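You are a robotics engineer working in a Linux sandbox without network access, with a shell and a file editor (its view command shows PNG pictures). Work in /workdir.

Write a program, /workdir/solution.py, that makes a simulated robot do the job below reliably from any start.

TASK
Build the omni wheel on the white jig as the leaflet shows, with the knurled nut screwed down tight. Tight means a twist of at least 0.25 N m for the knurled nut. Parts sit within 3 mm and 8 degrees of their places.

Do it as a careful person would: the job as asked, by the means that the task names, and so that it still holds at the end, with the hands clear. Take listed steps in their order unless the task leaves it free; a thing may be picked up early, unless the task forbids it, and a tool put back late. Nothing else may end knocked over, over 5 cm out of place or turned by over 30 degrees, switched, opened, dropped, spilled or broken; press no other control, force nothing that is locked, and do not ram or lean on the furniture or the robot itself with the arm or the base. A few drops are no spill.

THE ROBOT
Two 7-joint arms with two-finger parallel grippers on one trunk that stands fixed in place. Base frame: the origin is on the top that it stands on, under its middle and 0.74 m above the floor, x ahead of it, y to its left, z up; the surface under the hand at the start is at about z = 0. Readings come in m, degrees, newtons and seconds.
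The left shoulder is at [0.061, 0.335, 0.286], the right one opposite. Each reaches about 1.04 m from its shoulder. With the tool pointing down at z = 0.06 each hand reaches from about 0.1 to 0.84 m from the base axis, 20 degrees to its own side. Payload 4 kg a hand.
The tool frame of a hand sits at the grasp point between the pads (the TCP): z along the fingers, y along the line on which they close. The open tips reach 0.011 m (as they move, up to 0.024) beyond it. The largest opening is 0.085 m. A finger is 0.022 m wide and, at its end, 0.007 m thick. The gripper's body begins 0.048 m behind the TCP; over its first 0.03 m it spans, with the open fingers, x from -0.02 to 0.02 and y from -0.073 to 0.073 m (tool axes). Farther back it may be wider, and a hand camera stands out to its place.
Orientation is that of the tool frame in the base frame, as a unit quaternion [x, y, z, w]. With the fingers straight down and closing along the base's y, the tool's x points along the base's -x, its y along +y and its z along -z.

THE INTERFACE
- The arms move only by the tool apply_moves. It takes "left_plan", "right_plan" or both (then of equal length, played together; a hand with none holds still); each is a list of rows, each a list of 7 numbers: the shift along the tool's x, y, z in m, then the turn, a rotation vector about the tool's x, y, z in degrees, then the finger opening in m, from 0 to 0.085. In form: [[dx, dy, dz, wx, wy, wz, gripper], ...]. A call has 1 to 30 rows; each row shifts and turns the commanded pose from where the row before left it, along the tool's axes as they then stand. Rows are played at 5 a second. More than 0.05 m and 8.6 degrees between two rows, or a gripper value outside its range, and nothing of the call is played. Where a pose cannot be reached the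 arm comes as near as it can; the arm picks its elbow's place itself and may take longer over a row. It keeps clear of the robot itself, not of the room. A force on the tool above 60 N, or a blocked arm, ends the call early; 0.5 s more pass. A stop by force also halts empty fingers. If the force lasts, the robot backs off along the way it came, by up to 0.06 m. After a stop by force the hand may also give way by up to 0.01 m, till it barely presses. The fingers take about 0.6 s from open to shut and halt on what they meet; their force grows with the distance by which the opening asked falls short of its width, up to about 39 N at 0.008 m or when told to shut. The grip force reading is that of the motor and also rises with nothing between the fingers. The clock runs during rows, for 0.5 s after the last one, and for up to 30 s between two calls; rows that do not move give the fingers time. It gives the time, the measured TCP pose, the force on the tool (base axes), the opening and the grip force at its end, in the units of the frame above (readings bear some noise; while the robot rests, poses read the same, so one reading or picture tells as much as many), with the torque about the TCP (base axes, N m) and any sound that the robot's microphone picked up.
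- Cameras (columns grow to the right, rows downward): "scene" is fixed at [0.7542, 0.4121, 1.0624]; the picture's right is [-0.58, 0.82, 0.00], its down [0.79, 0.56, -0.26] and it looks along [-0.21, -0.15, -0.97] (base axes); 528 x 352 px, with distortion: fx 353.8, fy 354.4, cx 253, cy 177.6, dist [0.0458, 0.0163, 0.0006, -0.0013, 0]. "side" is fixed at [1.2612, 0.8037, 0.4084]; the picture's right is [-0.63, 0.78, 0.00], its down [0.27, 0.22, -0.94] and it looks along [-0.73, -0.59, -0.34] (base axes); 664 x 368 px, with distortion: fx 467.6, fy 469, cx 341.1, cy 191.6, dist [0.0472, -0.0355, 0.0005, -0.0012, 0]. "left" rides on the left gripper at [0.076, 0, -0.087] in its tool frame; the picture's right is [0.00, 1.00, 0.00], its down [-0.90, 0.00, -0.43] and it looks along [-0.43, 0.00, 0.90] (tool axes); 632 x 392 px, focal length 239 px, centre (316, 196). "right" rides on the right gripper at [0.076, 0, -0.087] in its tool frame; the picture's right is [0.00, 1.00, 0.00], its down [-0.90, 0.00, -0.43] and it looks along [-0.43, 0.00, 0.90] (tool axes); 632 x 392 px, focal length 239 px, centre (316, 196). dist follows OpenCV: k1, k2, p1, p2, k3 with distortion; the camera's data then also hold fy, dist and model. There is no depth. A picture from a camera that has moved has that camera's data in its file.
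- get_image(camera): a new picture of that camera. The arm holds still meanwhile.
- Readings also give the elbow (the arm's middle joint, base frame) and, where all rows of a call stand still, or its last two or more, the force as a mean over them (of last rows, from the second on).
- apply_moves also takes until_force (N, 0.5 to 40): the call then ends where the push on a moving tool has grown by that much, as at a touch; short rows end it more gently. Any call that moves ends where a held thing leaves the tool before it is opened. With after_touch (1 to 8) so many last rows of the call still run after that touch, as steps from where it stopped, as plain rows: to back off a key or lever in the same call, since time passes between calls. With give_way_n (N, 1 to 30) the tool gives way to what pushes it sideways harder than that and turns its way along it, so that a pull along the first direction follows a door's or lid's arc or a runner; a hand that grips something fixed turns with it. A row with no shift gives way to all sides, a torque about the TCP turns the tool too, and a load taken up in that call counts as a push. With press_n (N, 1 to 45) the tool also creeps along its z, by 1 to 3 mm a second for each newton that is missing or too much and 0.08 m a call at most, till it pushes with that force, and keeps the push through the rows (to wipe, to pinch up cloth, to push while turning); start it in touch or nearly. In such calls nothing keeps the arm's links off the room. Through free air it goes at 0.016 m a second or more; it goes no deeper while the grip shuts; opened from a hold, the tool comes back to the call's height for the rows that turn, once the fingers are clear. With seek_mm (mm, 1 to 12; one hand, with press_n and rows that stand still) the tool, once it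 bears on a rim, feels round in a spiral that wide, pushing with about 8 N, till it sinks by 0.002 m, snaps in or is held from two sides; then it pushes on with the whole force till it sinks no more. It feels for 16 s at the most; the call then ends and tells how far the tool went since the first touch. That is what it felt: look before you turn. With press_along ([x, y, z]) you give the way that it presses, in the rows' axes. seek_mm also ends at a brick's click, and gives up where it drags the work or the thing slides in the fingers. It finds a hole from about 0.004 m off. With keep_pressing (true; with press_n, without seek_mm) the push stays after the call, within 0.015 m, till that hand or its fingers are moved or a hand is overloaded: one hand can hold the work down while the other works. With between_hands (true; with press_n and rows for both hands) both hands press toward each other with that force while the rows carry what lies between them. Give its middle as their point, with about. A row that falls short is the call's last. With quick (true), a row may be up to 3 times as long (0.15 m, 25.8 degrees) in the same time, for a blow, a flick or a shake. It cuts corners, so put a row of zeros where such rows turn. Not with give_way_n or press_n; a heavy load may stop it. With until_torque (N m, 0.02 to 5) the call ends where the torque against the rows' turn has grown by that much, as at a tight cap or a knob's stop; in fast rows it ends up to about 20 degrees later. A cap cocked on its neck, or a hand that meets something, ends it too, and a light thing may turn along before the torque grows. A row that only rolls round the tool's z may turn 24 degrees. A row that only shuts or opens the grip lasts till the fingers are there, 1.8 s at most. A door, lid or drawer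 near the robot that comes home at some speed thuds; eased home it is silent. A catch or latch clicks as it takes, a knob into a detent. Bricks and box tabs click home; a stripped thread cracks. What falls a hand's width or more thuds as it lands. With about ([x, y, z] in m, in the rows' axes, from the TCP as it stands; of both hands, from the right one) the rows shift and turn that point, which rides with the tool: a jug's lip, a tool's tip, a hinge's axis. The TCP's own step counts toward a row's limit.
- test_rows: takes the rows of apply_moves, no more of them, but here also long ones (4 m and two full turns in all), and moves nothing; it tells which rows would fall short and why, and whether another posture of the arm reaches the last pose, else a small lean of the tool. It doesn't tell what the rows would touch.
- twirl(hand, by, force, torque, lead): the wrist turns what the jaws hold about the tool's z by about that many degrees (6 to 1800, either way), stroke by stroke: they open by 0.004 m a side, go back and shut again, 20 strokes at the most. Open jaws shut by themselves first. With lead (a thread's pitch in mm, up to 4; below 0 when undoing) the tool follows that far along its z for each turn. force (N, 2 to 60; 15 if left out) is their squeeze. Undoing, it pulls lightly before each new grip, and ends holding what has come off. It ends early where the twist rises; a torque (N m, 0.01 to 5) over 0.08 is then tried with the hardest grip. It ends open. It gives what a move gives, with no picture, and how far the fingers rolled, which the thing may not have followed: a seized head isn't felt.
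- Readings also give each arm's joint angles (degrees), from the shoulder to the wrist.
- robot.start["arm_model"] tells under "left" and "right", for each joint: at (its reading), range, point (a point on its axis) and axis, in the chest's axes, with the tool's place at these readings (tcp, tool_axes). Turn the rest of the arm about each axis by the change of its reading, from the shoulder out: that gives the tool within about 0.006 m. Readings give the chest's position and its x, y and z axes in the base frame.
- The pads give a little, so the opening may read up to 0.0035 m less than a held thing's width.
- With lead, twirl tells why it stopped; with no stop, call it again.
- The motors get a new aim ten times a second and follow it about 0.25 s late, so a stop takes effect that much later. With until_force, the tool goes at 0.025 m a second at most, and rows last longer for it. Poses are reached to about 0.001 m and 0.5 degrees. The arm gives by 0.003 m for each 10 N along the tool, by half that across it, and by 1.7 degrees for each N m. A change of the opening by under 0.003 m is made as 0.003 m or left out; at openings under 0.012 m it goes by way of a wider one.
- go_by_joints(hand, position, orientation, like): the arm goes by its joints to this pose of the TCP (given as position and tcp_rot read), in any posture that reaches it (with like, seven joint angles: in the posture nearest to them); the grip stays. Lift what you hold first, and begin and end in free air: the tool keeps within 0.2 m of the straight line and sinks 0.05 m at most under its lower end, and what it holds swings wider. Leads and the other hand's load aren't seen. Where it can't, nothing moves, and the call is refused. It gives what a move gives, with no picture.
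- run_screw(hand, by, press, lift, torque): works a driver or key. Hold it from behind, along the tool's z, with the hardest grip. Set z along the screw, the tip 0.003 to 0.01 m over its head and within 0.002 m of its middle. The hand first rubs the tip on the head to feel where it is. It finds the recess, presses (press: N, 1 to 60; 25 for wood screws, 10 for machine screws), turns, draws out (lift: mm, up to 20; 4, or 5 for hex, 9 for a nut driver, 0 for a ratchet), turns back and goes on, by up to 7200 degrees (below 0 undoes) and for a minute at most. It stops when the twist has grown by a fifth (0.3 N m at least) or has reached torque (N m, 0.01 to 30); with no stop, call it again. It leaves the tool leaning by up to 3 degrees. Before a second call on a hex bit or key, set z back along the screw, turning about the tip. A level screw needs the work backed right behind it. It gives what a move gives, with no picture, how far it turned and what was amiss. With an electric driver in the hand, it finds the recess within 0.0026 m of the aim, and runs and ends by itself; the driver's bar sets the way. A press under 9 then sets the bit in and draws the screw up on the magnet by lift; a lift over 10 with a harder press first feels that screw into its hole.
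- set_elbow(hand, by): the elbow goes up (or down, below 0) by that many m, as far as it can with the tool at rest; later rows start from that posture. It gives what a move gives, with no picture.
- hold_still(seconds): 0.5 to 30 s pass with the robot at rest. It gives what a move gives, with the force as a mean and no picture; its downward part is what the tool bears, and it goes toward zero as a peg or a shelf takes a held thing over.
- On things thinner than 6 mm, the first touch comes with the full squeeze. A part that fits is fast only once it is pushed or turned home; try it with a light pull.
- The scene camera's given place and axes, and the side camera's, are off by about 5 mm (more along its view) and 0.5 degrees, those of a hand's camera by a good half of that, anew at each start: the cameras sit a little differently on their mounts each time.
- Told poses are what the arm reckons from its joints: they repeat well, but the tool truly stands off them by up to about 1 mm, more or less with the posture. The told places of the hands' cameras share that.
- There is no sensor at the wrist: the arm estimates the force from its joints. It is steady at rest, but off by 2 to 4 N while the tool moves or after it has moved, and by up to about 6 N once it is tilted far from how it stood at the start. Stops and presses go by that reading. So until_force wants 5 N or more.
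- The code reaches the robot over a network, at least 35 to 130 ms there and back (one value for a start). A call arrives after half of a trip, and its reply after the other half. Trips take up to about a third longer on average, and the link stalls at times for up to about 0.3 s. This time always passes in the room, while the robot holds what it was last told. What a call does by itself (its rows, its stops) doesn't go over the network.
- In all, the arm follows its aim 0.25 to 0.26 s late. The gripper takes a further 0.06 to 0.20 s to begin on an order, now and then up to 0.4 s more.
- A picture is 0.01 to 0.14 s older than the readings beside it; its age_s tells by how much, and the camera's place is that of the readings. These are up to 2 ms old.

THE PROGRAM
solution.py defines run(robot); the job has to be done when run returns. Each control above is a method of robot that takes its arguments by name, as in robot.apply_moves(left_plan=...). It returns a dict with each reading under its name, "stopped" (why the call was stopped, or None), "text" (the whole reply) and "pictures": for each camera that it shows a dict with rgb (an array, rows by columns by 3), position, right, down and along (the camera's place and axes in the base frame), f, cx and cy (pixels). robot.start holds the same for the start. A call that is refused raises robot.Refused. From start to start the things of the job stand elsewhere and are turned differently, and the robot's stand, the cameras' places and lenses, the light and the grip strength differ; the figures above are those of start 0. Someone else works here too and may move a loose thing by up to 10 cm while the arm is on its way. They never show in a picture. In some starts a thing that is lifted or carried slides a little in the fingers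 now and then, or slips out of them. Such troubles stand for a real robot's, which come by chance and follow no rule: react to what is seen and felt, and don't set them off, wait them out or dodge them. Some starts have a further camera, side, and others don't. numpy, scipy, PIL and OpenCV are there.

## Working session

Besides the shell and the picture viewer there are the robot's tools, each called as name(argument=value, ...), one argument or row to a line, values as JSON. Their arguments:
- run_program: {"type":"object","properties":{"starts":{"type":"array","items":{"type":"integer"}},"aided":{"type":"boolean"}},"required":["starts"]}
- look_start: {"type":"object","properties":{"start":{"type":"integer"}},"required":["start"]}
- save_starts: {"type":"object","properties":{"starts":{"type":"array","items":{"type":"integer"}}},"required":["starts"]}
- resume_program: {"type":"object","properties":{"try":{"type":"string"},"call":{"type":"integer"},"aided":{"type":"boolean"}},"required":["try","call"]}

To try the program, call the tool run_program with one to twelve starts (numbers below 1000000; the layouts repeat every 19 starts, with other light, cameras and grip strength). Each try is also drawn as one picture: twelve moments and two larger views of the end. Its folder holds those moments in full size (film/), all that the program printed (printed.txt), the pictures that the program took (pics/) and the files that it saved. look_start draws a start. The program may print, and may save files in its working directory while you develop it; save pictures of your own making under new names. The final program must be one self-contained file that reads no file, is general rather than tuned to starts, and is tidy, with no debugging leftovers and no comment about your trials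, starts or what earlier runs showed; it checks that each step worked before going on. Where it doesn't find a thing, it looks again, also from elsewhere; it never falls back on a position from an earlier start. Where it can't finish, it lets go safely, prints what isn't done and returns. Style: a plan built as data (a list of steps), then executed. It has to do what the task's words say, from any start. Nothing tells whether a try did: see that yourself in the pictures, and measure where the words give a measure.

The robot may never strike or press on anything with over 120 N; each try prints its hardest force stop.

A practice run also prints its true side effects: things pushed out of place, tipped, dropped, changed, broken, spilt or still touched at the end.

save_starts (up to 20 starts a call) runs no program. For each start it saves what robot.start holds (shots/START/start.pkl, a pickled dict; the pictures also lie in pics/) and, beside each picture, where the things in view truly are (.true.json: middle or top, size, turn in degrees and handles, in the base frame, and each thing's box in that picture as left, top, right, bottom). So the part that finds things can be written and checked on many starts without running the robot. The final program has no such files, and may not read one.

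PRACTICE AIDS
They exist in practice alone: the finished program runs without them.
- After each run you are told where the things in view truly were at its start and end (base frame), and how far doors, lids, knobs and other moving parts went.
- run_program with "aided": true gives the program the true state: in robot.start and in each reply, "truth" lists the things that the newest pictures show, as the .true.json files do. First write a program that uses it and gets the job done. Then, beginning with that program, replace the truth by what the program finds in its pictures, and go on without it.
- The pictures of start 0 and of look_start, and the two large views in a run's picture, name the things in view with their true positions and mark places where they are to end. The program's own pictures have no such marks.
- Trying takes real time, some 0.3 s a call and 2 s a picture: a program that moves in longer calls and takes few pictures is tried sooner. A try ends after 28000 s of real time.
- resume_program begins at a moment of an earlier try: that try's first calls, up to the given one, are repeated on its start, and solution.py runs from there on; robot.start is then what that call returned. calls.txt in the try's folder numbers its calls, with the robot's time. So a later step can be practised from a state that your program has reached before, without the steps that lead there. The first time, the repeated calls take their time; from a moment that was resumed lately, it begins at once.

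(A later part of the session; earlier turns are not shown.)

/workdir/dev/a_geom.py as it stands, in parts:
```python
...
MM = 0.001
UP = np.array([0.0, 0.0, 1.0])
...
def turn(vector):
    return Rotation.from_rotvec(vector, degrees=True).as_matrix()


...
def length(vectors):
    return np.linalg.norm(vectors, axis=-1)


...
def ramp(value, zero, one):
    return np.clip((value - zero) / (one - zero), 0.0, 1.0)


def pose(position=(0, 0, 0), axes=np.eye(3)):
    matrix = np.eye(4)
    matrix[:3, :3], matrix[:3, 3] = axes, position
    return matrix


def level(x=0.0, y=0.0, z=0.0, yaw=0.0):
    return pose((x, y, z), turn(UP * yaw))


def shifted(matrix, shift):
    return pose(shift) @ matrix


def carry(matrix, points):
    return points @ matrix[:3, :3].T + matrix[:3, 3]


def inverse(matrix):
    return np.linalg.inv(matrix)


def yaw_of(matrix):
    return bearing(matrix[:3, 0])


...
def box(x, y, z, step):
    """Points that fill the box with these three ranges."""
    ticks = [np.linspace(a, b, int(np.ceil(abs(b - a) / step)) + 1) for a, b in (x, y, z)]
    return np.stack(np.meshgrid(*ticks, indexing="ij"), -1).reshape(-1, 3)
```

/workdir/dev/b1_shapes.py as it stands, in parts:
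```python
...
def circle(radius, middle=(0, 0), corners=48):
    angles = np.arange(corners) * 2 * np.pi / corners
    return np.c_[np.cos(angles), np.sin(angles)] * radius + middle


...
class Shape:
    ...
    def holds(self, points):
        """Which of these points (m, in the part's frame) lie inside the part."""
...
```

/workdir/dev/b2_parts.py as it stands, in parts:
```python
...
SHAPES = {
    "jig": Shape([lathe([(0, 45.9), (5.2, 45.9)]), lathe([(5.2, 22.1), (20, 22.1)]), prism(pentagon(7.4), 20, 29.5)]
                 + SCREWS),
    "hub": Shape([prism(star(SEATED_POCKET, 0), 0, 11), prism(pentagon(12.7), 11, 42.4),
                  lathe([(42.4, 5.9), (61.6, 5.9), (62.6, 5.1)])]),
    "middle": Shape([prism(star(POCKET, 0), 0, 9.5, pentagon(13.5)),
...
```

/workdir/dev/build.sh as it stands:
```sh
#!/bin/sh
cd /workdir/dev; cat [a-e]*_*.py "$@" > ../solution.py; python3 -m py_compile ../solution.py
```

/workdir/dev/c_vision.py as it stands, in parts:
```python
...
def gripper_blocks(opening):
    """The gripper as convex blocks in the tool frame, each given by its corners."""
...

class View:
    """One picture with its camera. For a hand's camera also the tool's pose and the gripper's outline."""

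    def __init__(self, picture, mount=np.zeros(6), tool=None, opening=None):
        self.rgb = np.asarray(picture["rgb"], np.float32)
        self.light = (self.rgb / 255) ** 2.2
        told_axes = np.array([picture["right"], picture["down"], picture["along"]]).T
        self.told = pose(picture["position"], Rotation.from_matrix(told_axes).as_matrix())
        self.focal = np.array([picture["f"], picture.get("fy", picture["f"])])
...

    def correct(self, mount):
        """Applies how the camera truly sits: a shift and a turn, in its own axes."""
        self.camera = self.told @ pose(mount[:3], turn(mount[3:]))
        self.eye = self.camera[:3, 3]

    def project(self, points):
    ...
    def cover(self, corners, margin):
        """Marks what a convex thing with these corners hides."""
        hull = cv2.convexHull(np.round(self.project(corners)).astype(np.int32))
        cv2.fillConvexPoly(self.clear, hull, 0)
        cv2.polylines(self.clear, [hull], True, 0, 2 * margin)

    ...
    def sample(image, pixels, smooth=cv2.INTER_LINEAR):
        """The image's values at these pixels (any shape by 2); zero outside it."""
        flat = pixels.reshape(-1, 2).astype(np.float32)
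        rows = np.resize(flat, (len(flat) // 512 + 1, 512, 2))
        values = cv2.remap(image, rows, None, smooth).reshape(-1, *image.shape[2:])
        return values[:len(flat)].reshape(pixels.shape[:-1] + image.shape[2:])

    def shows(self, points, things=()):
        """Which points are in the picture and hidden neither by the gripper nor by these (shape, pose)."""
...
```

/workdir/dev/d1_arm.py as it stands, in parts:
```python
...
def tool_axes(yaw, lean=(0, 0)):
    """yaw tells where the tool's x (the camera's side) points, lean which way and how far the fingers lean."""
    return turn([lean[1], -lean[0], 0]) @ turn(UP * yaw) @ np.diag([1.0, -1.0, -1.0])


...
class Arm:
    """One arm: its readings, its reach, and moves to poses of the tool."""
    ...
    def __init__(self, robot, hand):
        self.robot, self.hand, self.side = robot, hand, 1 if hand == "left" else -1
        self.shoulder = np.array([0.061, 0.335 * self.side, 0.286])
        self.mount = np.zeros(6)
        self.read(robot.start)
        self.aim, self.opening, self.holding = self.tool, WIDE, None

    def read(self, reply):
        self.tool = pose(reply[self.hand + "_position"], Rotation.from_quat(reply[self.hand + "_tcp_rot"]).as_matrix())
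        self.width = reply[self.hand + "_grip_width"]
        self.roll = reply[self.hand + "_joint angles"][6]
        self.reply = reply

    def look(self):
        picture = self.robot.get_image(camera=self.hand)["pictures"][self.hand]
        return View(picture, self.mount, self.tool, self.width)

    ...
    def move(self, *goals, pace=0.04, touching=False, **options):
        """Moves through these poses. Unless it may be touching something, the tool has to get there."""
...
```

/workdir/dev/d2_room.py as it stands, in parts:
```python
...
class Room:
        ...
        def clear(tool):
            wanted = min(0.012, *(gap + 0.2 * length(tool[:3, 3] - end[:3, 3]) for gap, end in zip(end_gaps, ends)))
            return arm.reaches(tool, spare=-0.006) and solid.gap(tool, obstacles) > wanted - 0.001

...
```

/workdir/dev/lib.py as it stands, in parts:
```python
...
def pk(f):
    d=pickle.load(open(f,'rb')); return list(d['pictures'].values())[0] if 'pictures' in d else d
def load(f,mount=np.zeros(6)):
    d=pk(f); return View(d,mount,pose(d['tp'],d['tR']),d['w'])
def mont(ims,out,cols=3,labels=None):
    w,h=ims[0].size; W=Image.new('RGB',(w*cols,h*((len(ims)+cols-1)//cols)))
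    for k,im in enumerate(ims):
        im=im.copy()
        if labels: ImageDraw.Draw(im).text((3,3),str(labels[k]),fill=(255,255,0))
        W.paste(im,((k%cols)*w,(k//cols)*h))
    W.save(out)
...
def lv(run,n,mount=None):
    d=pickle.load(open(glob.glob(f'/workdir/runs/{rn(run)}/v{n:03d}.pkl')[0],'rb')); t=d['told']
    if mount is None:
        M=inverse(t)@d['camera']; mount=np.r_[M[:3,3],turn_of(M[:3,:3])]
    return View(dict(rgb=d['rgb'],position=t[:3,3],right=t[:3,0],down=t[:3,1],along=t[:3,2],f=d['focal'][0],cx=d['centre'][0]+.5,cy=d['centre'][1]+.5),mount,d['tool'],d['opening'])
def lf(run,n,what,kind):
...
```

View /workdir/t.png

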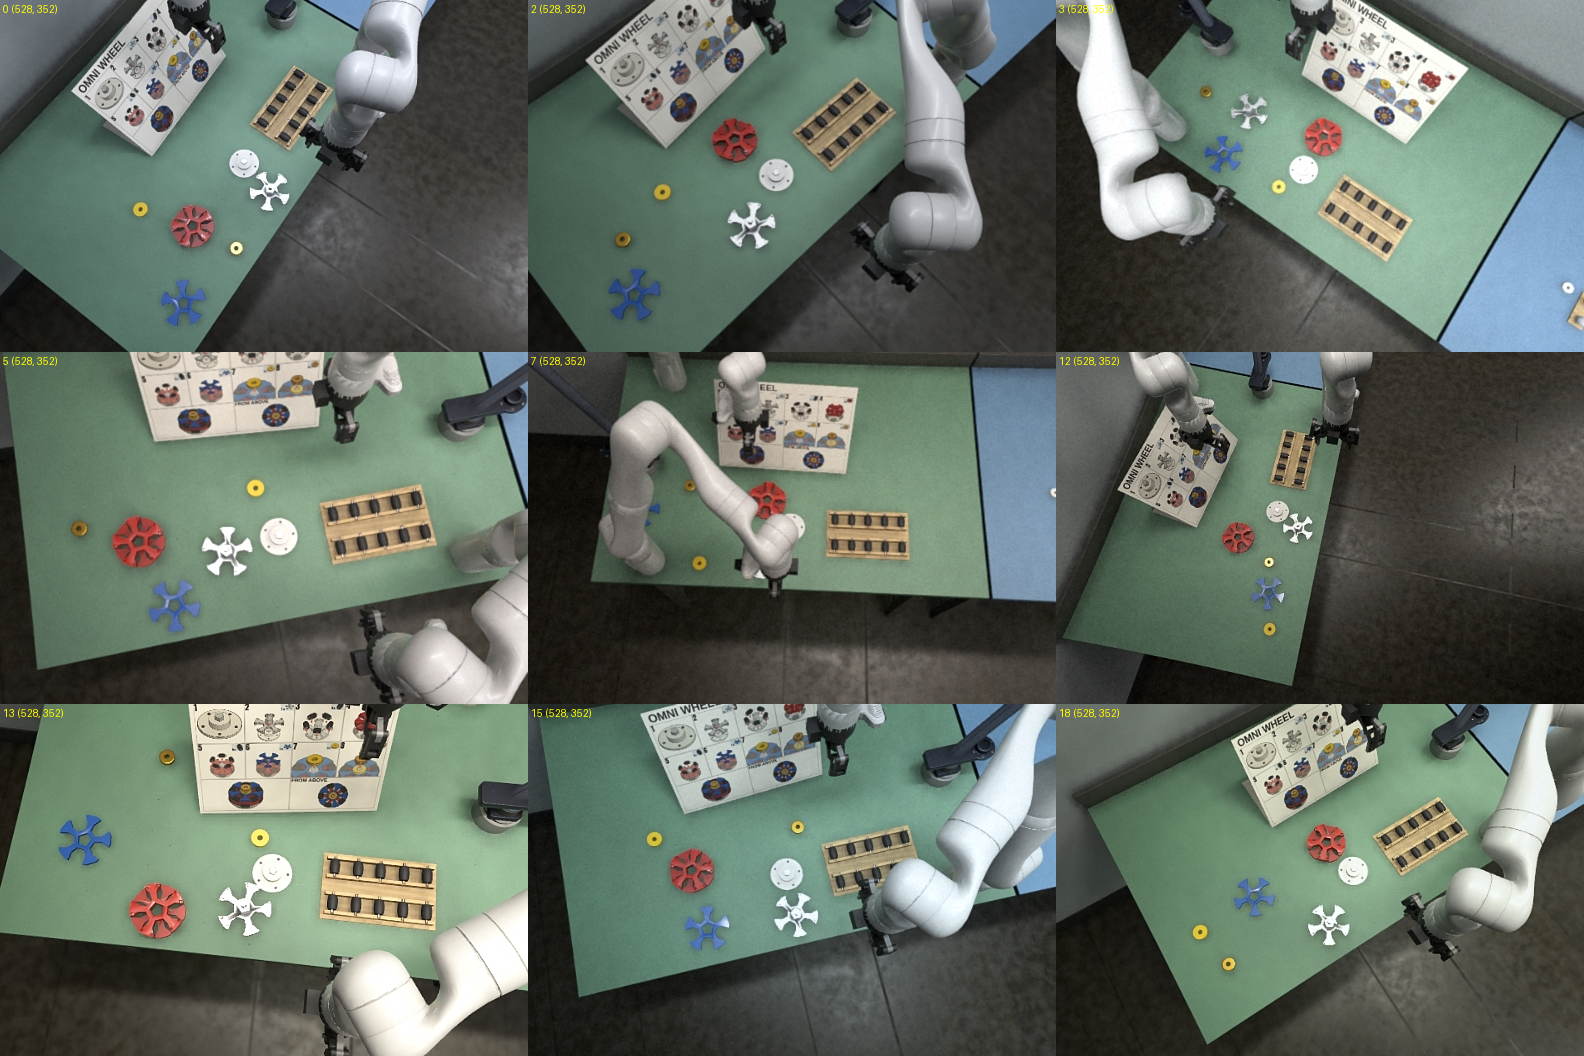

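```bash
cd /workdir; cat > dev/t16.py <<'EOF'
import sys; sys.path.insert(0,'dev')
from lib import *
K={"hub plate": "hub", "middle plate": "middle", "cover plate": "cover", "thrust washer": "washer", "knurled nut": "nut", "wheel roller": "roller","leaflet":"leaflet"}
col=dict(hub=(200,200,200),middle=(255,0,0),cover=(60,60,255),washer=(255,255,0),nut=(200,120,0),roller=(255,0,255),table=(0,255,0),leaflet=(0,255,255),wood=(140,90,60))
A=np.zeros((600,1200,3),np.uint8); tab=[]
def feat(rgb):
    l=np.log(rgb+12.0); return np.stack([l[...,0]-l[...,1],l[...,2]-l[...,1],l.mean(-1)],-1)
for s in range(19):
    st=pickle.load(open(f'shots/{s}/start.pkl','rb'))
    for cam in ('scene','left','right'):
        v=View(st['pictures'][cam]); T=json.load(open(f'shots/{s}/pics/000_{cam}.true.json'))['things']
        F=feat(cv2.GaussianBlur(v.rgb,(0,0),0.8)); P=box((0.1,1.0),(-0.33,0.33),(0,0),0.01); P=P[v.shows(P)]
        f=v.sample(F,v.project(P)); H,a,b=np.histogram2d(f[:,0],f[:,1],np.arange(-1,1,0.02)); H=cv2.GaussianBlur(H,(0,0),1.5); H[a[:-1]>-0.12]=0; i,j=np.unravel_index(H.argmax(),H.shape)
        m=np.hypot(f[:,0]-a[i]-.01,f[:,1]-b[j]-.01)<0.1; t=np.median(f[m],0); tab.append((s,cam,*t.round(2),m.mean().round(2)))
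        def plot(f,c,n=40):
            f=f[np.random.permutation(len(f))[:n]]-t
            for u,w,l in f:
                cv2.circle(A,(int(200+u*250),int(250-w*250)),1,c,-1); cv2.circle(A,(int(800+u*250),int(250-l*180)),1,c,-1)
        plot(f[np.hypot(f[:,0]-t[0],f[:,1]-t[1])<0.2],col['table'],100)
        for th in T:
            if th['name'] not in K: continue
            k=K[th['name']]; l,u,r,d=th['box']
            if k=='roller': l,u,r,d=[(l+r)//2-1,(u+d)//2-1,(l+r)//2+2,(u+d)//2+2]
            g=F[max(u,0):d,max(l,0):r].reshape(-1,3)
            if not len(g): continue
            if k!='roller': g=g[np.hypot(g[:,0]-t[0],g[:,1]-t[1])>0.15]
            plot(g,col[k],6 if k=='roller' else 10 if k=='leaflet' else 40)
        R=np.array([th['centre'] for th in T if th['name']=='wheel roller'])
        if len(R)==10:
            P=box((R[:,0].min(),R[:,0].max()),(R[:,1].mean(),R[:,1].mean()),(0.01,0.01),0.005); plot(v.sample(F,v.project(P)),col['wood'])
for u in np.arange(-0.5,1.6,0.5):
    for o in (200,800): cv2.line(A,(int(o+u*250),0),(int(o+u*250),600),(50,50,50))
for w in np.arange(-1,1.1,0.5): cv2.line(A,(0,int(250-w*250)),(600,int(250-w*250)),(50,50,50)); cv2.line(A,(620,int(250-w*180)),(1200,int(250-w*180)),(50,50,50))
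Image.fromarray(A).save('t.png'); T=np.array([t[2:] for t in tab]); print(T.min(0),np.median(T,0),T.max(0))
EOF
python3 dev/t16.py
```

```text
Traceback (most recent call last):
  File "/workdir/dev/t16.py", line 22, in <module>
    k=K[th['name']]; l,u,r,d=th['box']
                             ~~^^^^^^^
KeyError: 'box'
```

View /workdir/t.png

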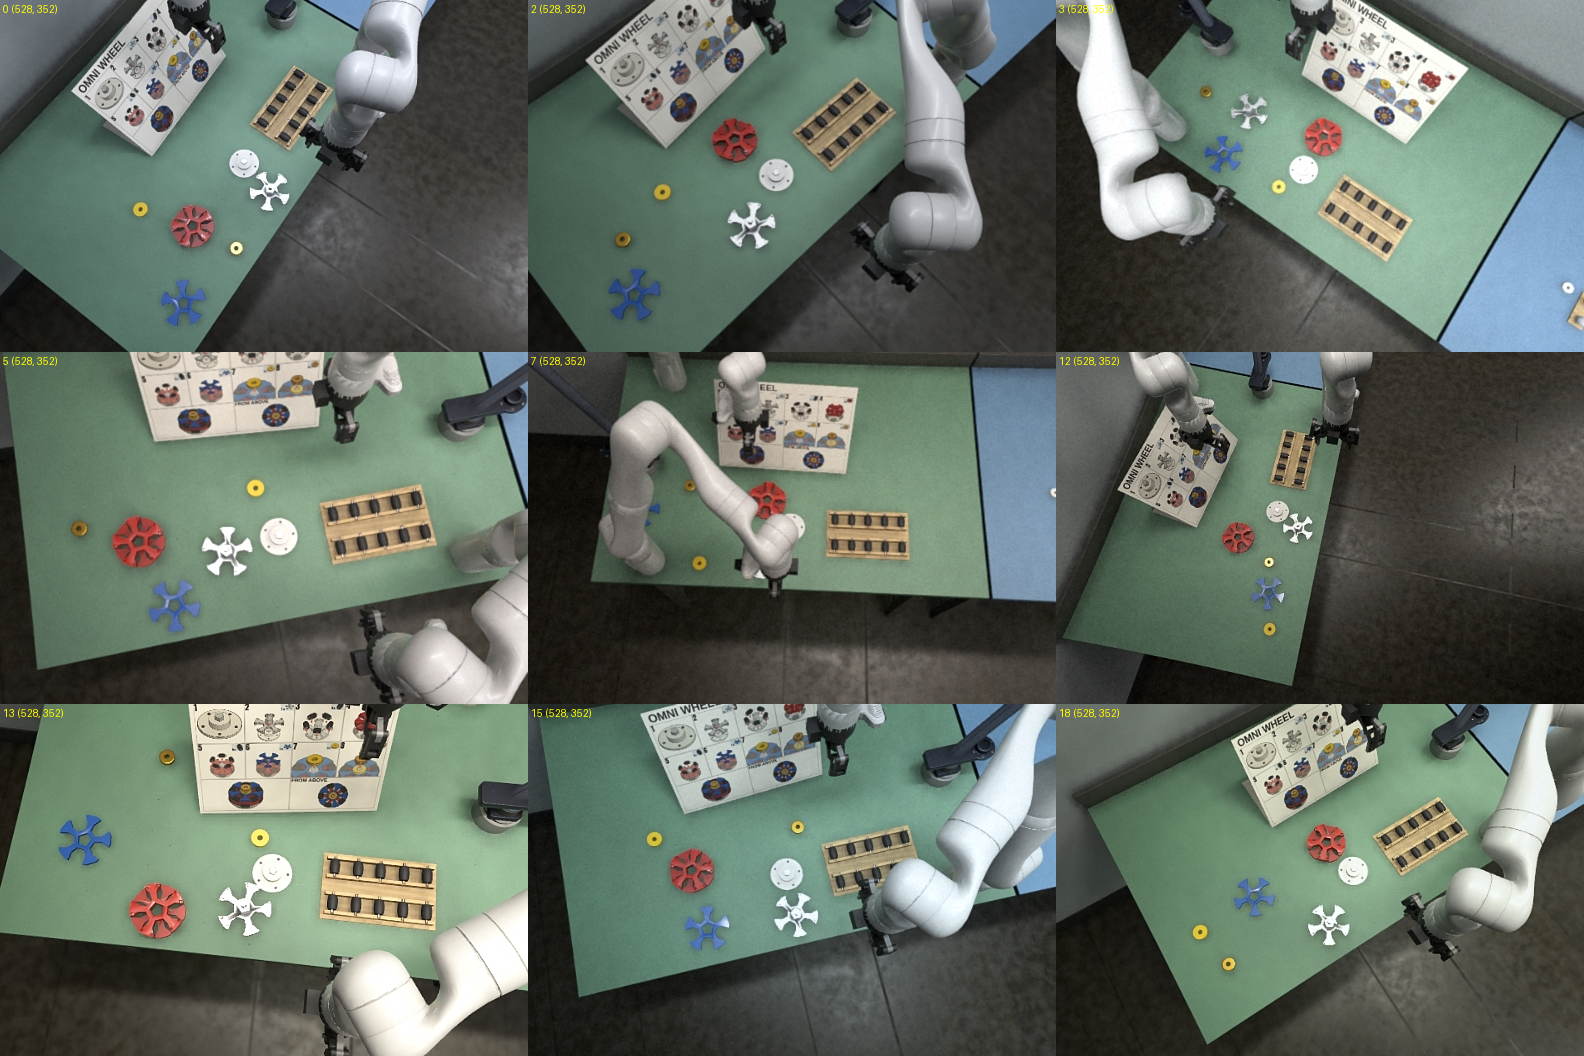

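```bash
cd /workdir; sed -i "s/if th\['name'\] not in K: continue/if th['name'] not in K or 'box' not in th: continue/" dev/t16.py; python3 dev/t16.py && echo ok
```

```text
[-0.28999999 -0.27000001  4.65999985  0.35      ] [-0.20999999 -0.18000001  4.96000004  0.56      ] [-0.11       -0.09        5.26999998  0.67      ]
ok
```

View /workdir/t.png

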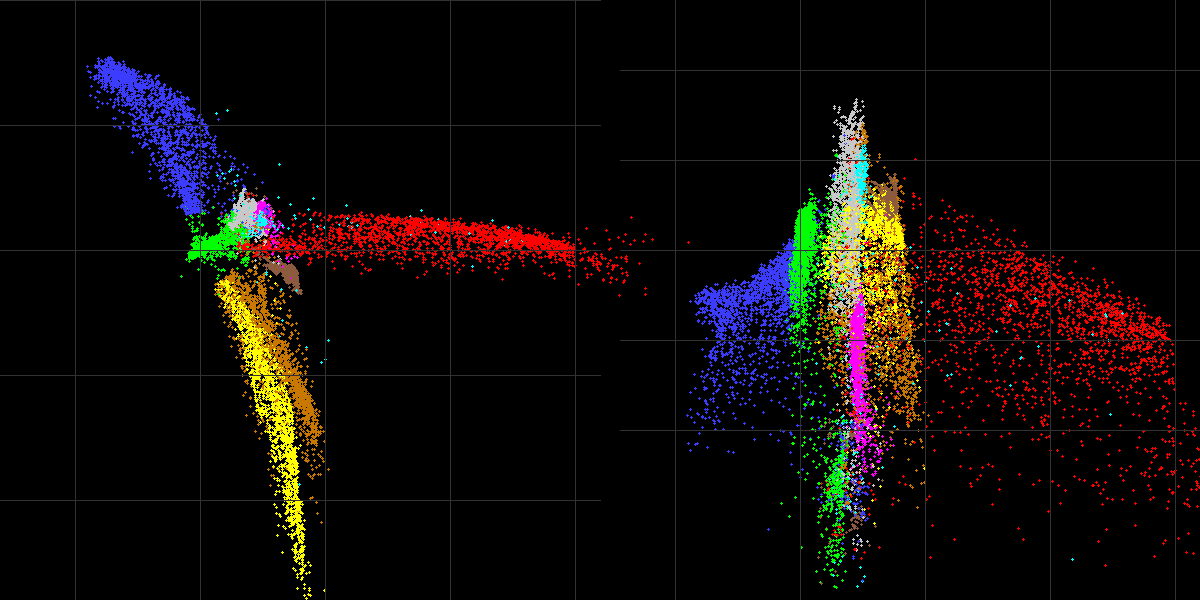

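```bash
cd /workdir/dev; cat > c2_finding.py <<'EOF'
# ---------------------------------------------------------------- finding things by colour and outline

Look = namedtuple("Look", "colour height turns")
LOOKS = {  # the height (mm) at which the outline lies, and the turns that look different
    "jig": Look("white", 5, [0]),
    "hub": Look("white", 9, range(0, 72, 8)),
    "middle": Look("red", 19, range(0, 72, 8)),
    "cover": Look("blue", 6, range(0, 72, 8)),
    "washer": Look("yellow", 6, [0]),
    "nut": Look("yellow", 10, [0]),
    "roller": Look("black", 17, range(0, 180, 15)),
}
Sighting = namedtuple("Sighting", "score kind pose view")


def colours_of(view):
    """How much each pixel has of each colour that matters, judged against the green of the table."""
    logs = np.log(cv2.GaussianBlur(view.rgb, (0, 0), 0.6) + 12)
    hue, light = logs[..., ::2] - logs[..., 1:2], logs.mean(2)
    green, usual = np.array([-0.22, -0.19]), 5.0
    for _ in range(3):
        table = (length(hue - green) < 0.12) & (view.clear > 0) & (light > 4.2)
        if table.any():
            green, usual = np.median(hue[table], 0), np.median(light[table])
    hue, light = hue - green, light - usual
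    redder, bluer = hue[..., 0], hue[..., 1]
    colours = {
        "table": ramp(length(hue), 0.18, 0.11) * ramp(light, -1.3, -0.9) * ramp(light, 0.5, 0.35),
        "wood": ramp(length(hue - [0.35, -0.1]), 0.2, 0.12) * ramp(light, -0.8, -0.4),
        "white": ramp(length(hue - [0.2, 0.16]), 0.2, 0.13) * ramp(light, -0.15, 0.15),
        "black": ramp(length(hue - [0.23, 0.13]), 0.28, 0.18) * ramp(light, -0.1, -0.35),
        "red": ramp(redder, 0.35, 0.55) * ramp(bluer, -0.3, -0.15),
        "blue": ramp(bluer - redder, 0.1, 0.25) * ramp(bluer, 0.1, 0.2),
        "yellow": ramp(bluer, -0.15, -0.3) * ramp(redder, 0.0, 0.1),
    }
    glint = 0.6 * colours["white"]
    colours["red"], colours["blue"] = np.maximum(colours["red"], glint), np.maximum(colours["blue"], glint)
    colours["yellow"] = np.maximum(colours["yellow"], glint + 0.6 * colours["wood"])
    colours["ground"] = np.maximum(colours["table"], colours["wood"])
    return {name: (image * view.clear).astype(np.float32) for name, image in colours.items()}


class Chart:
    """A grid over the part of the room that the arms reach, onto which pictures are laid."""

    def __init__(self, cell):
        self.cell = cell
        x, y = np.meshgrid(np.arange(-0.2, 1.2, cell), np.arange(-0.5, 0.5, cell))
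        self.points = np.stack([x, y, 0 * x], -1)

    def lay(self, view, names, height):
        pixels = view.project(self.points + UP * height).astype(np.float32)
        return [cv2.remap(view.colours[name], pixels, None, cv2.INTER_LINEAR) for name in names]

    def stencil(self, radius, yaw):
        """The points of a square patch of the grid, as a thing that is turned by yaw has them."""
        ticks = np.arange(-int(radius / self.cell), int(radius / self.cell) + 1) * self.cell
        x, y = np.meshgrid(ticks, ticks)
        return np.stack([x, y, 0 * x], -1) @ turn(UP * yaw)

    def matches(self, own, ground, stencils, least):
        """(score, pose) where own colour fills a stencil's inside and the ground shows round it."""
        def share(image, mask):
            return cv2.filter2D(image, -1, mask.astype(np.float32) / mask.sum(), borderType=cv2.BORDER_CONSTANT)

        best, yaws = np.zeros_like(own), np.zeros_like(own)
        for yaw, inside, outside in stencils:
            score = share(own, inside) * share(ground, outside)
            yaws[score > best] = yaw
            best = np.maximum(best, score)
        peaks = (best > least) & (best == cv2.dilate(best, np.ones((9, 9))))
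        found = [(float(score), level(*point, yaw)) for score, point, yaw in zip(best[peaks], self.points[peaks], yaws[peaks])]
        return sorted(found, key=lambda match: -match[0])


FINE, COARSE = Chart(0.002), Chart(0.005)


@functools.lru_cache(maxsize=None)
def stencils_of(kind):
    shape, stencils = SHAPES[kind], []
    for yaw in LOOKS[kind].turns:
        points = FINE.stencil(shape.radius + 0.014, yaw)
        inside = np.any([shape.holds(points + UP * z) for z in np.linspace(*shape.extent[:, 2], 15)[1:-1]], 0)
        if kind == "roller":
            inside &= np.abs(points[..., 1]) < 0.016
        apart = cv2.distanceTransform((~inside).astype(np.uint8), cv2.DIST_L2, 3) * FINE.cell
        stencils.append((yaw, inside, (apart > 0.0025) & (apart < 0.011)))
    return stencils


def sightings(views, kinds, least=0.3):
    """Where these views seem to show parts of these kinds, the likeliest first."""
    found = []
    for view in views:
        for kind in kinds:
            look = LOOKS[kind]
            own, ground = FINE.lay(view, (look.colour, "ground" if kind == "roller" else "table"), look.height * MM)
            found += [Sighting(score, kind, where, view)
                      for score, where in FINE.matches(own, ground, stencils_of(kind), least)]
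    return sorted(found, key=lambda sighting: -sighting.score)


def seen_as(views, colour, height=0.0):
    """For each view, how much each cell of the coarse chart has of a colour."""
    return np.array([COARSE.lay(view, [colour], height)[0] for view in views])


def find_leaflet(views):
    """Points on the leaflet and its stand. It is known by its lower edge, which rests on the table."""
    width, depth, height, lean = 0.42, 0.193, 0.265, 0.135
    table = seen_as(views, "table").max(0)
    paper = seen_as(views, "white").max(0) * (1 - table)
    stencils = []
    for yaw in range(0, 360, 2):
        x, y, _ = np.moveaxis(COARSE.stencil(width / 2 + 0.04, yaw), -1, 0)
        beyond = np.maximum(np.abs(x) - width / 2, -y)
        stencils.append((yaw, (beyond < 0) & (y < 0.05), (beyond > 0) & (beyond < 0.02) & (y < 0.04)))
    for _, where in COARSE.matches(paper, table, stencils, 0.3)[:1]:
        face = box((-width / 2, width / 2), (0, 0), (0, height), 0.01)
        face[:, 1] = face[:, 2] * lean / height
        return carry(where, np.r_[face, box((-width / 2, width / 2), (lean, depth), (0, 0.2), 0.02)])
    return None


EOF
mv c_vision.py c1_vision.py
python3 - <<'EOF'
p='/workdir/dev/c1_vision.py'; s=open(p).read()
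s=s.replace('''    def correct(self, mount):''','''    @functools.cached_property
    def colours(self):
        return colours_of(self)

    def correct(self, mount):''')
open(p,'w').write(s)
EOF
cd ..; cat > dev/t17.py <<'EOF'
import sys; sys.path.insert(0,'dev')
from lib import *
K={"hub plate": "hub", "middle plate": "middle", "cover plate": "cover", "thrust washer": "washer", "knurled nut": "nut", "wheel roller": "roller","leaflet":"leaflet"}
def truth(s):
    T=[]
    for f in glob.glob(f'shots/{s}/pics/*.true.json'):
        for t in json.load(open(f))['things']:
            if t['name'] in K and t['centre'] not in [u[1] for u in T]: T.append((K[t['name']],t['centre'],t['yaw']))
    R=np.array([t[1] for t in T if t[0]=='roller']); side=np.sign(R[0,1])
    return T+[('jig',[R[:, 0].max() + 0.138 if side > 0 else R[:, 0].min() - 0.138,0.2*side,0],0)]
def views(s):
    st=pickle.load(open(f'shots/{s}/start.pkl','rb')); V={}
    for c,p in st['pictures'].items():
        V[c]=View(p) if c in('scene','side') else View(p,np.zeros(6),pose(st[c+'_position'],Rotation.from_quat(st[c+'_tcp_rot']).as_matrix()),0.085)
    return V
if __name__=='__main__':
  for s in map(int,sys.argv[1:]):
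    T=truth(s); V=views(s); t0=time.time()
    for c in ('scene','left','right'):
        S=sightings([V[c]],LOOKS,0.2); out=[]
        for k in LOOKS:
            same=lambda a: a==k or {a,k}=={'washer','nut'}
            ok=lambda g: any(same(t[0]) and length(g.pose[:2,3]-t[1][:2])<0.025 for t in T)
            tr=[max([g.score for g in S if g.kind==k and length(g.pose[:2,3]-t[1][:2])<0.025],default=0) for t in T if t[0]==k and V[c].shows(np.array([t[1]]))[0]]
            fa=max([g.score for g in S if g.kind==k and not any(length(g.pose[:2,3]-t[1][:2])<(0.025 if t[0] in('roller','washer','nut') else 0.07) for t in T)],default=0)
            out.append(f"{k[:3]} {'-' if not tr else '%.0f'%(100*np.median(tr))}{'/%.0f'%(100*fa) if fa else ''}")
        print(s,c[:2],'|'.join(out),end='   ')
    L=find_leaflet([V[c] for c in ('scene','left','right')]); t=[t for t in T if t[0]=='leaflet'][0]
    if L is not None:
        q=carry(inverse(level(*t[1][:2],0,t[2])),L[L[:,2]==0][[0,42]]); print('leaf',((q[:,:2]-[[-0.21,-0.0965],[0.21,-0.0965]])*1000).round().ravel(),'%.1fs'%(time.time()-t0))
    else: print('no leaflet')
EOF
python3 dev/t17.py $(seq 0 18)
```

```text
0 sc jig 93/43|hub 79/38|mid 47|cov 75/29|was 65/26|nut 45/27|rol 92/69   0 le jig 95/38|hub 78/37|mid -|cov -/23|was -/23|nut 81/24|rol 87/36   0 ri jig 84/40|hub 28/34|mid -|cov -|was 54/25|nut -/25|rol 83/39   leaf [ 3.  2.  3. -5.] 4.9s
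1 sc jig 95/46|hub 83/40|mid 38/23|cov 74/29|was 71/30|nut 76/30|rol 82/71   1 le jig 97/28|hub 49/30|mid 0|cov 60/22|was -/22|nut -/23|rol 85/36   1 ri jig 87/44|hub -/39|mid 34|cov -|was 56/27|nut -/27|rol 79/42   leaf [ 1. -3.  0.  5.] 4.8s
2 sc jig 95/43|hub 82/38|mid 44/24|cov 79/25|was 67/26|nut 82/27|rol 92/69   2 le jig 94|hub 52/21|mid -|cov -|was 63|nut -/58|rol -/31   2 ri jig 50/42|hub -/38|mid 54/25|cov -|was -/25|nut -/26|rol 83/38   leaf [0. 4. 0. 4.] 4.8s
3 sc jig 96/45|hub 71/40|mid 47/22|cov 71/29|was 69/28|nut 76/29|rol 91/70   3 le jig 96/44|hub 64/38|mid 54/25|cov 82/25|was 78/26|nut -/27|rol 69/44   3 ri jig 94/38|hub -/32|mid 50|cov -/24|was 86/23|nut -/23|rol 65/36   leaf [ 3. -0.  3.  7.] 4.8s
4 sc jig 96/42|hub 77/39|mid 46/24|cov 76/29|was 69/26|nut 43/27|rol 89/69   4 le jig 95/38|hub 73/34|mid 0|cov -|was 73/23|nut -/25|rol 80/37   4 ri jig 89/45|hub 36/39|mid 45|cov -|was 71/28|nut -/28|rol 86/40   leaf [ 440.  341. -400.  341.] 4.9s
5 sc jig 97/47|hub 86/39|mid 51/24|cov 80/26|was 72/27|nut 84/26|rol 91/70   5 le jig 95/31|hub -/27|mid -|cov 44|was 69/23|nut -/25|rol 80/36   5 ri jig 47/44|hub -/39|mid -|cov -|was 76/26|nut -/27|rol 81/37   leaf [-2. -6. -2.  2.] 4.8s
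6 sc jig 91/46|hub 78/41|mid 40|cov 72/28|was 65/27|nut 80/28|rol 88/67   6 le jig 90|hub 70|mid -|cov 31/25|was -/26|nut -/27|rol 73/27   6 ri jig 54/45|hub 60/39|mid 54/25|cov -|was -/27|nut -/27|rol 87/36   leaf [ 4. 15.  4. 15.] 4.7s
7 sc jig 51/45|hub 0/40|mid 32/22|cov 0/30|was 60/49|nut 0/50|rol 85/57   7 le jig 40/41|hub 63/36|mid 58|cov -|was -/25|nut -/25|rol 33/36   7 ri jig 91/39|hub 76/38|mid 52|cov -|was -/23|nut -/23|rol 46/36   leaf [10. -5. 10. 10.] 4.7s
8 sc jig 97/43|hub 86/39|mid 54/25|cov 79/25|was 72/27|nut 79/27|rol 88/70   8 le jig 96/40|hub 42/38|mid 51/22|cov -|was -/24|nut 75/24|rol 67/39   8 ri jig 76/44|hub -/39|mid 50|cov -|was -/27|nut 75/27|rol 73/42   leaf [6. 4. 6. 4.] 4.6s
9 sc jig 74/43|hub 76/38|mid 47/24|cov 74/28|was 71/26|nut 85/27|rol 83/76   9 le jig 69|hub 53/23|mid 0|cov -|was 61|nut -|rol 76/25   9 ri jig 60/44|hub 0/39|mid 28|cov -|was 58/27|nut -/27|rol 81/40   leaf [ 0. -0.  0.  7.] 4.5s
10 sc jig 95/41|hub 82/40|mid 48/24|cov 74/29|was 65/26|nut 81/26|rol 92/67   10 le jig 91|hub -|mid 46/22|cov -|was -/23|nut -/25|rol 78/34   10 ri jig 91/31|hub 0/33|mid 54/25|cov -|was 50|nut -/20|rol 58/32   leaf [ 8.  5.  8. -2.] 4.7s
11 sc jig 94/45|hub 86/40|mid 41/24|cov 68/29|was 51/34|nut 76/32|rol 86/68   11 le jig 94/38|hub -/37|mid -/24|cov 25|was -/23|nut -/24|rol 58/35   11 ri jig 32/43|hub -/38|mid -/25|cov -|was -/26|nut -/26|rol 69/32   leaf [0. 2. 0. 2.] 4.6s
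12 sc jig 88/44|hub 75/38|mid 38|cov 62/29|was 61/27|nut 37/27|rol 81/64   12 le jig 46/34|hub 70/30|mid -|cov -|was -/21|nut 77/22|rol 86/37   12 ri jig 86/29|hub 25/31|mid 0|cov -|was -/24|nut -/25|rol 70/31   leaf [4. 0. 4. 0.] 4.4s
13 sc jig 89/42|hub 79/39|mid 56/24|cov 76/25|was 77/27|nut 83/27|rol 87/65   13 le jig 85/34|hub -/30|mid 22|cov -|was 67/23|nut -/24|rol 71/32   13 ri jig 90/46|hub 27/40|mid -/21|cov -/20|was 82/28|nut 0/29|rol 76/48   leaf [424. -17.  41. 401.] 4.5s
14 sc jig 91/42|hub 85/39|mid 44/24|cov 79/25|was 64/26|nut 83/26|rol 92/61   14 le jig 89/33|hub -/33|mid -/25|cov -|was -/23|nut -/24|rol 83/36   14 ri jig 86/34|hub -/31|mid 40|cov 24/23|was -/25|nut -/25|rol 86/41   leaf [-1. 15. -1.  8.] 4.5s
15 sc jig 96/42|hub 80/39|mid 49/24|cov 73/25|was 67/26|nut 81/26|rol 91/65   15 le jig 75/31|hub 71/30|mid -|cov 65/24|was -/22|nut 83/23|rol 85/36   15 ri jig 76/45|hub 45/39|mid 36|cov -|was -/27|nut 84/27|rol 84/40   leaf [-5.  5. -5.  5.] 4.6s
16 sc jig 75/43|hub 83/39|mid 45/24|cov 76/29|was 74/27|nut 84/27|rol 90/62   16 le jig 71/23|hub 59/26|mid 39|cov -|was 53/23|nut -/27|rol 76/25   16 ri jig 56/43|hub 26/39|mid 41|cov -|was -/26|nut -/26|rol 86/36   leaf [-8. 10. -8.  3.] 4.5s
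17 sc jig 95/43|hub 85/39|mid 50/25|cov 78/25|was 71/26|nut 65/27|rol 88/53   17 le jig 94/33|hub 55/31|mid 38|cov 29|was -/24|nut 82/25|rol 72/34   17 ri jig -/43|hub 70/39|mid 0|cov -|was -/26|nut -/26|rol 80/35   leaf [-2.  6. -2. -1.] 4.5s
18 sc jig 92/43|hub 83/38|mid 40/24|cov 74/29|was 64/27|nut 81/27|rol 89/77   18 le jig 95|hub -|mid 49|cov -|was -/20|nut -/22|rol -/35   18 ri jig 79/39|hub -/34|mid 42|cov 0|was -/25|nut -/25|rol 75/36   leaf [8. 8. 8. 8.] 4.6s
```

```bash
cd /workdir/dev; python3 - <<'EOF'
def sub(p,a,b,n=1):
    s=open(p).read(); assert a in s,(p,a); open(p,'w').write(s.replace(a,b) if n==0 else s.replace(a,b,n))
p='c1_vision.py'; s=open(p).read()
i=s.index('class View:'); j=s.index('    @functools.cached_property')
s=s[:i]+'''def camera_of(picture):
    axes = np.array([picture["right"], picture["down"], picture["along"]]).T
    return pose(picture["position"], Rotation.from_matrix(axes).as_matrix())


class View:
    """One picture with its camera. A hand's camera is placed by the tool's pose, and the gripper is masked."""

    def __init__(self, picture, arm=None):
        self.rgb = np.asarray(picture["rgb"], np.float32)
        self.light = (self.rgb / 255) ** 2.2
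        self.focal = np.array([picture["f"], picture.get("fy", picture["f"])])
        self.centre = np.array([picture["cx"], picture["cy"]]) - 0.5
        self.bend = np.asarray(picture.get("dist", np.zeros(5)), float)
        self.told = arm.tool @ arm.camera if arm else camera_of(picture)
        self.correct(arm.mount if arm else np.zeros(6))
        self.clear = np.zeros(self.rgb.shape[:2], np.uint8)
        self.clear[2:-2, 2:-2] = 1
        if arm:
            self.tool, self.opening = arm.tool, arm.width
            for block in gripper_blocks(arm.width):
                self.cover(carry(arm.tool, block), margin=2 if arm.mount.any() else 10)

'''+s[j:]
open(p,'w').write(s)
sub('d1_arm.py','''        self.mount = np.zeros(6)
        self.read(robot.start)
''','''        self.read(robot.start)
        self.camera, self.mount = inverse(self.tool) @ camera_of(robot.start["pictures"][hand]), np.zeros(6)
''')
sub('d1_arm.py','''        picture = self.robot.get_image(camera=self.hand)["pictures"][self.hand]
        return View(picture, self.mount, self.tool, self.width)''','''        return View(self.robot.get_image(camera=self.hand)["pictures"][self.hand], self)''')
sub('c2_finding.py','''def find_leaflet(views):
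    """Points on the leaflet and its stand. It is known by its lower edge, which rests on the table."""''','''def find_leaflet(views, facing):
    """Points on the leaflet and its stand. It faces a given place, and is known by its edge on the table."""''')
sub('c2_finding.py','''    for _, where in COARSE.matches(paper, table, stencils, 0.3)[:1]:
        face = box((-width / 2, width / 2), (0, 0), (0, height), 0.01)
        face[:, 1] = face[:, 2] * lean / height
        return carry(where, np.r_[face, box((-width / 2, width / 2), (lean, depth), (0, 0.2), 0.02)])
    return None''','''    face = box((-width / 2, width / 2), (0, 0), (0, height), 0.01)
    face[:, 1] = face[:, 2] * lean / height
    for _, where in COARSE.matches(paper, table, stencils, 0.3):
        if carry(inverse(where), facing)[1] < -0.05:
            print("leaflet", _, carry(where, np.array([0, depth / 2, 0])).round(3), yaw_of(where))  # dev
            return carry(where, np.r_[face, box((-width / 2, width / 2), (lean, depth), (0, 0.2), 0.02)])
    return None''')
sub('c2_finding.py','''        if kind == "roller":
            inside &= np.abs(points[..., 1]) < 0.016
        apart = cv2.distanceTransform((~inside).astype(np.uint8), cv2.DIST_L2, 3) * FINE.cell
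        stencils.append((yaw, inside, (apart > 0.0025) & (apart < 0.011)))''','''        if kind == "roller":
            inside &= np.abs(points[..., 1]) < 0.016
        apart = FINE.room_in(~inside)
        outside = (apart > 0.0025) & (apart < 0.011)
        if kind in ("middle", "washer", "nut"):
            outside &= length(points) > shape.radius
        stencils.append((yaw, inside, outside))''')
sub('c2_finding.py','''    def stencil(self, radius, yaw):''','''    def room_in(self, mask):
        """How far each cell of a mask lies from its border."""
        return cv2.distanceTransform(mask.astype(np.uint8), cv2.DIST_L2, 3) * self.cell

    def stencil(self, radius, yaw):''')

p='lib.py'; s=open(p).read()
i=s.index('def load('); j=s.index('def mont(')
s=s[:i]+'''import types
def fakearm(tool,told,mount,w): return types.SimpleNamespace(tool=tool,camera=inverse(tool)@told,mount=mount,width=w)
def load(f,mount=np.zeros(6)):
    d=pk(f); return View(d,fakearm(pose(d['tp'],d['tR']),camera_of(d),mount,d['w']))
'''+s[j:]
s=s.replace("cy=d['centre'][1]+.5),mount,d['tool'],d['opening'])","cy=d['centre'][1]+.5),fakearm(d['tool'],t,mount,d['opening']))")
open(p,'w').write(s)
sub('t17.py',"View(p,np.zeros(6),pose(st[c+'_position'],Rotation.from_quat(st[c+'_tcp_rot']).as_matrix()),0.085)","View(p,fakearm(pose(st[c+'_position'],Rotation.from_quat(st[c+'_tcp_rot']).as_matrix()),camera_of(p),np.zeros(6),0.085))")
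EOF
cat > z_data.py <<'EOF'
import pickle
def save(v, name):
    pickle.dump(dict(rgb=v.rgb.astype(np.uint8), told=v.told, camera=v.camera, focal=v.focal, centre=v.centre, tool=v.tool, opening=v.opening), open(name, "wb"))
def run(robot):
    arms = {a.side: a for a in (Arm(robot, "left"), Arm(robot, "right"))}
    found = sightings([View(robot.start["pictures"]["scene"])] + [View(robot.start["pictures"][a.hand], a) for a in arms.values()], ["jig"], 0.6)
    side = 1 if found[0].pose[1, 3] > 0 else -1
    arm, idle = arms[side], arms[-side]
    idle.move(shifted(idle.aim, UP * (0.45 - idle.aim[2, 3])), pose((0.376, 0.17 * idle.side, 0.45), idle.aim[:3, :3]))
    arm.move(shifted(arm.aim, UP * max(0, 0.31 - arm.aim[2, 3])))
    for n, (x, y, yaw) in enumerate(((0.26, 0.17, 90), (0.47, 0.2, 90), (0.66, 0.22, 90), (0.62, 0.1, 0), (0.36, 0.1, 0))):
        arm.move(pose((x, y * side, 0.31), tool_axes(yaw * side)))
        save(arm.look(), f"v{n + 1:03d}.pkl")
EOF
./build.sh z_data.py; grep -n "cat " build.sh
```

```text
2:cd /workdir/dev; cat [a-e]*_*.py "$@" > ../solution.py; python3 -m py_compile ../solution.py
```

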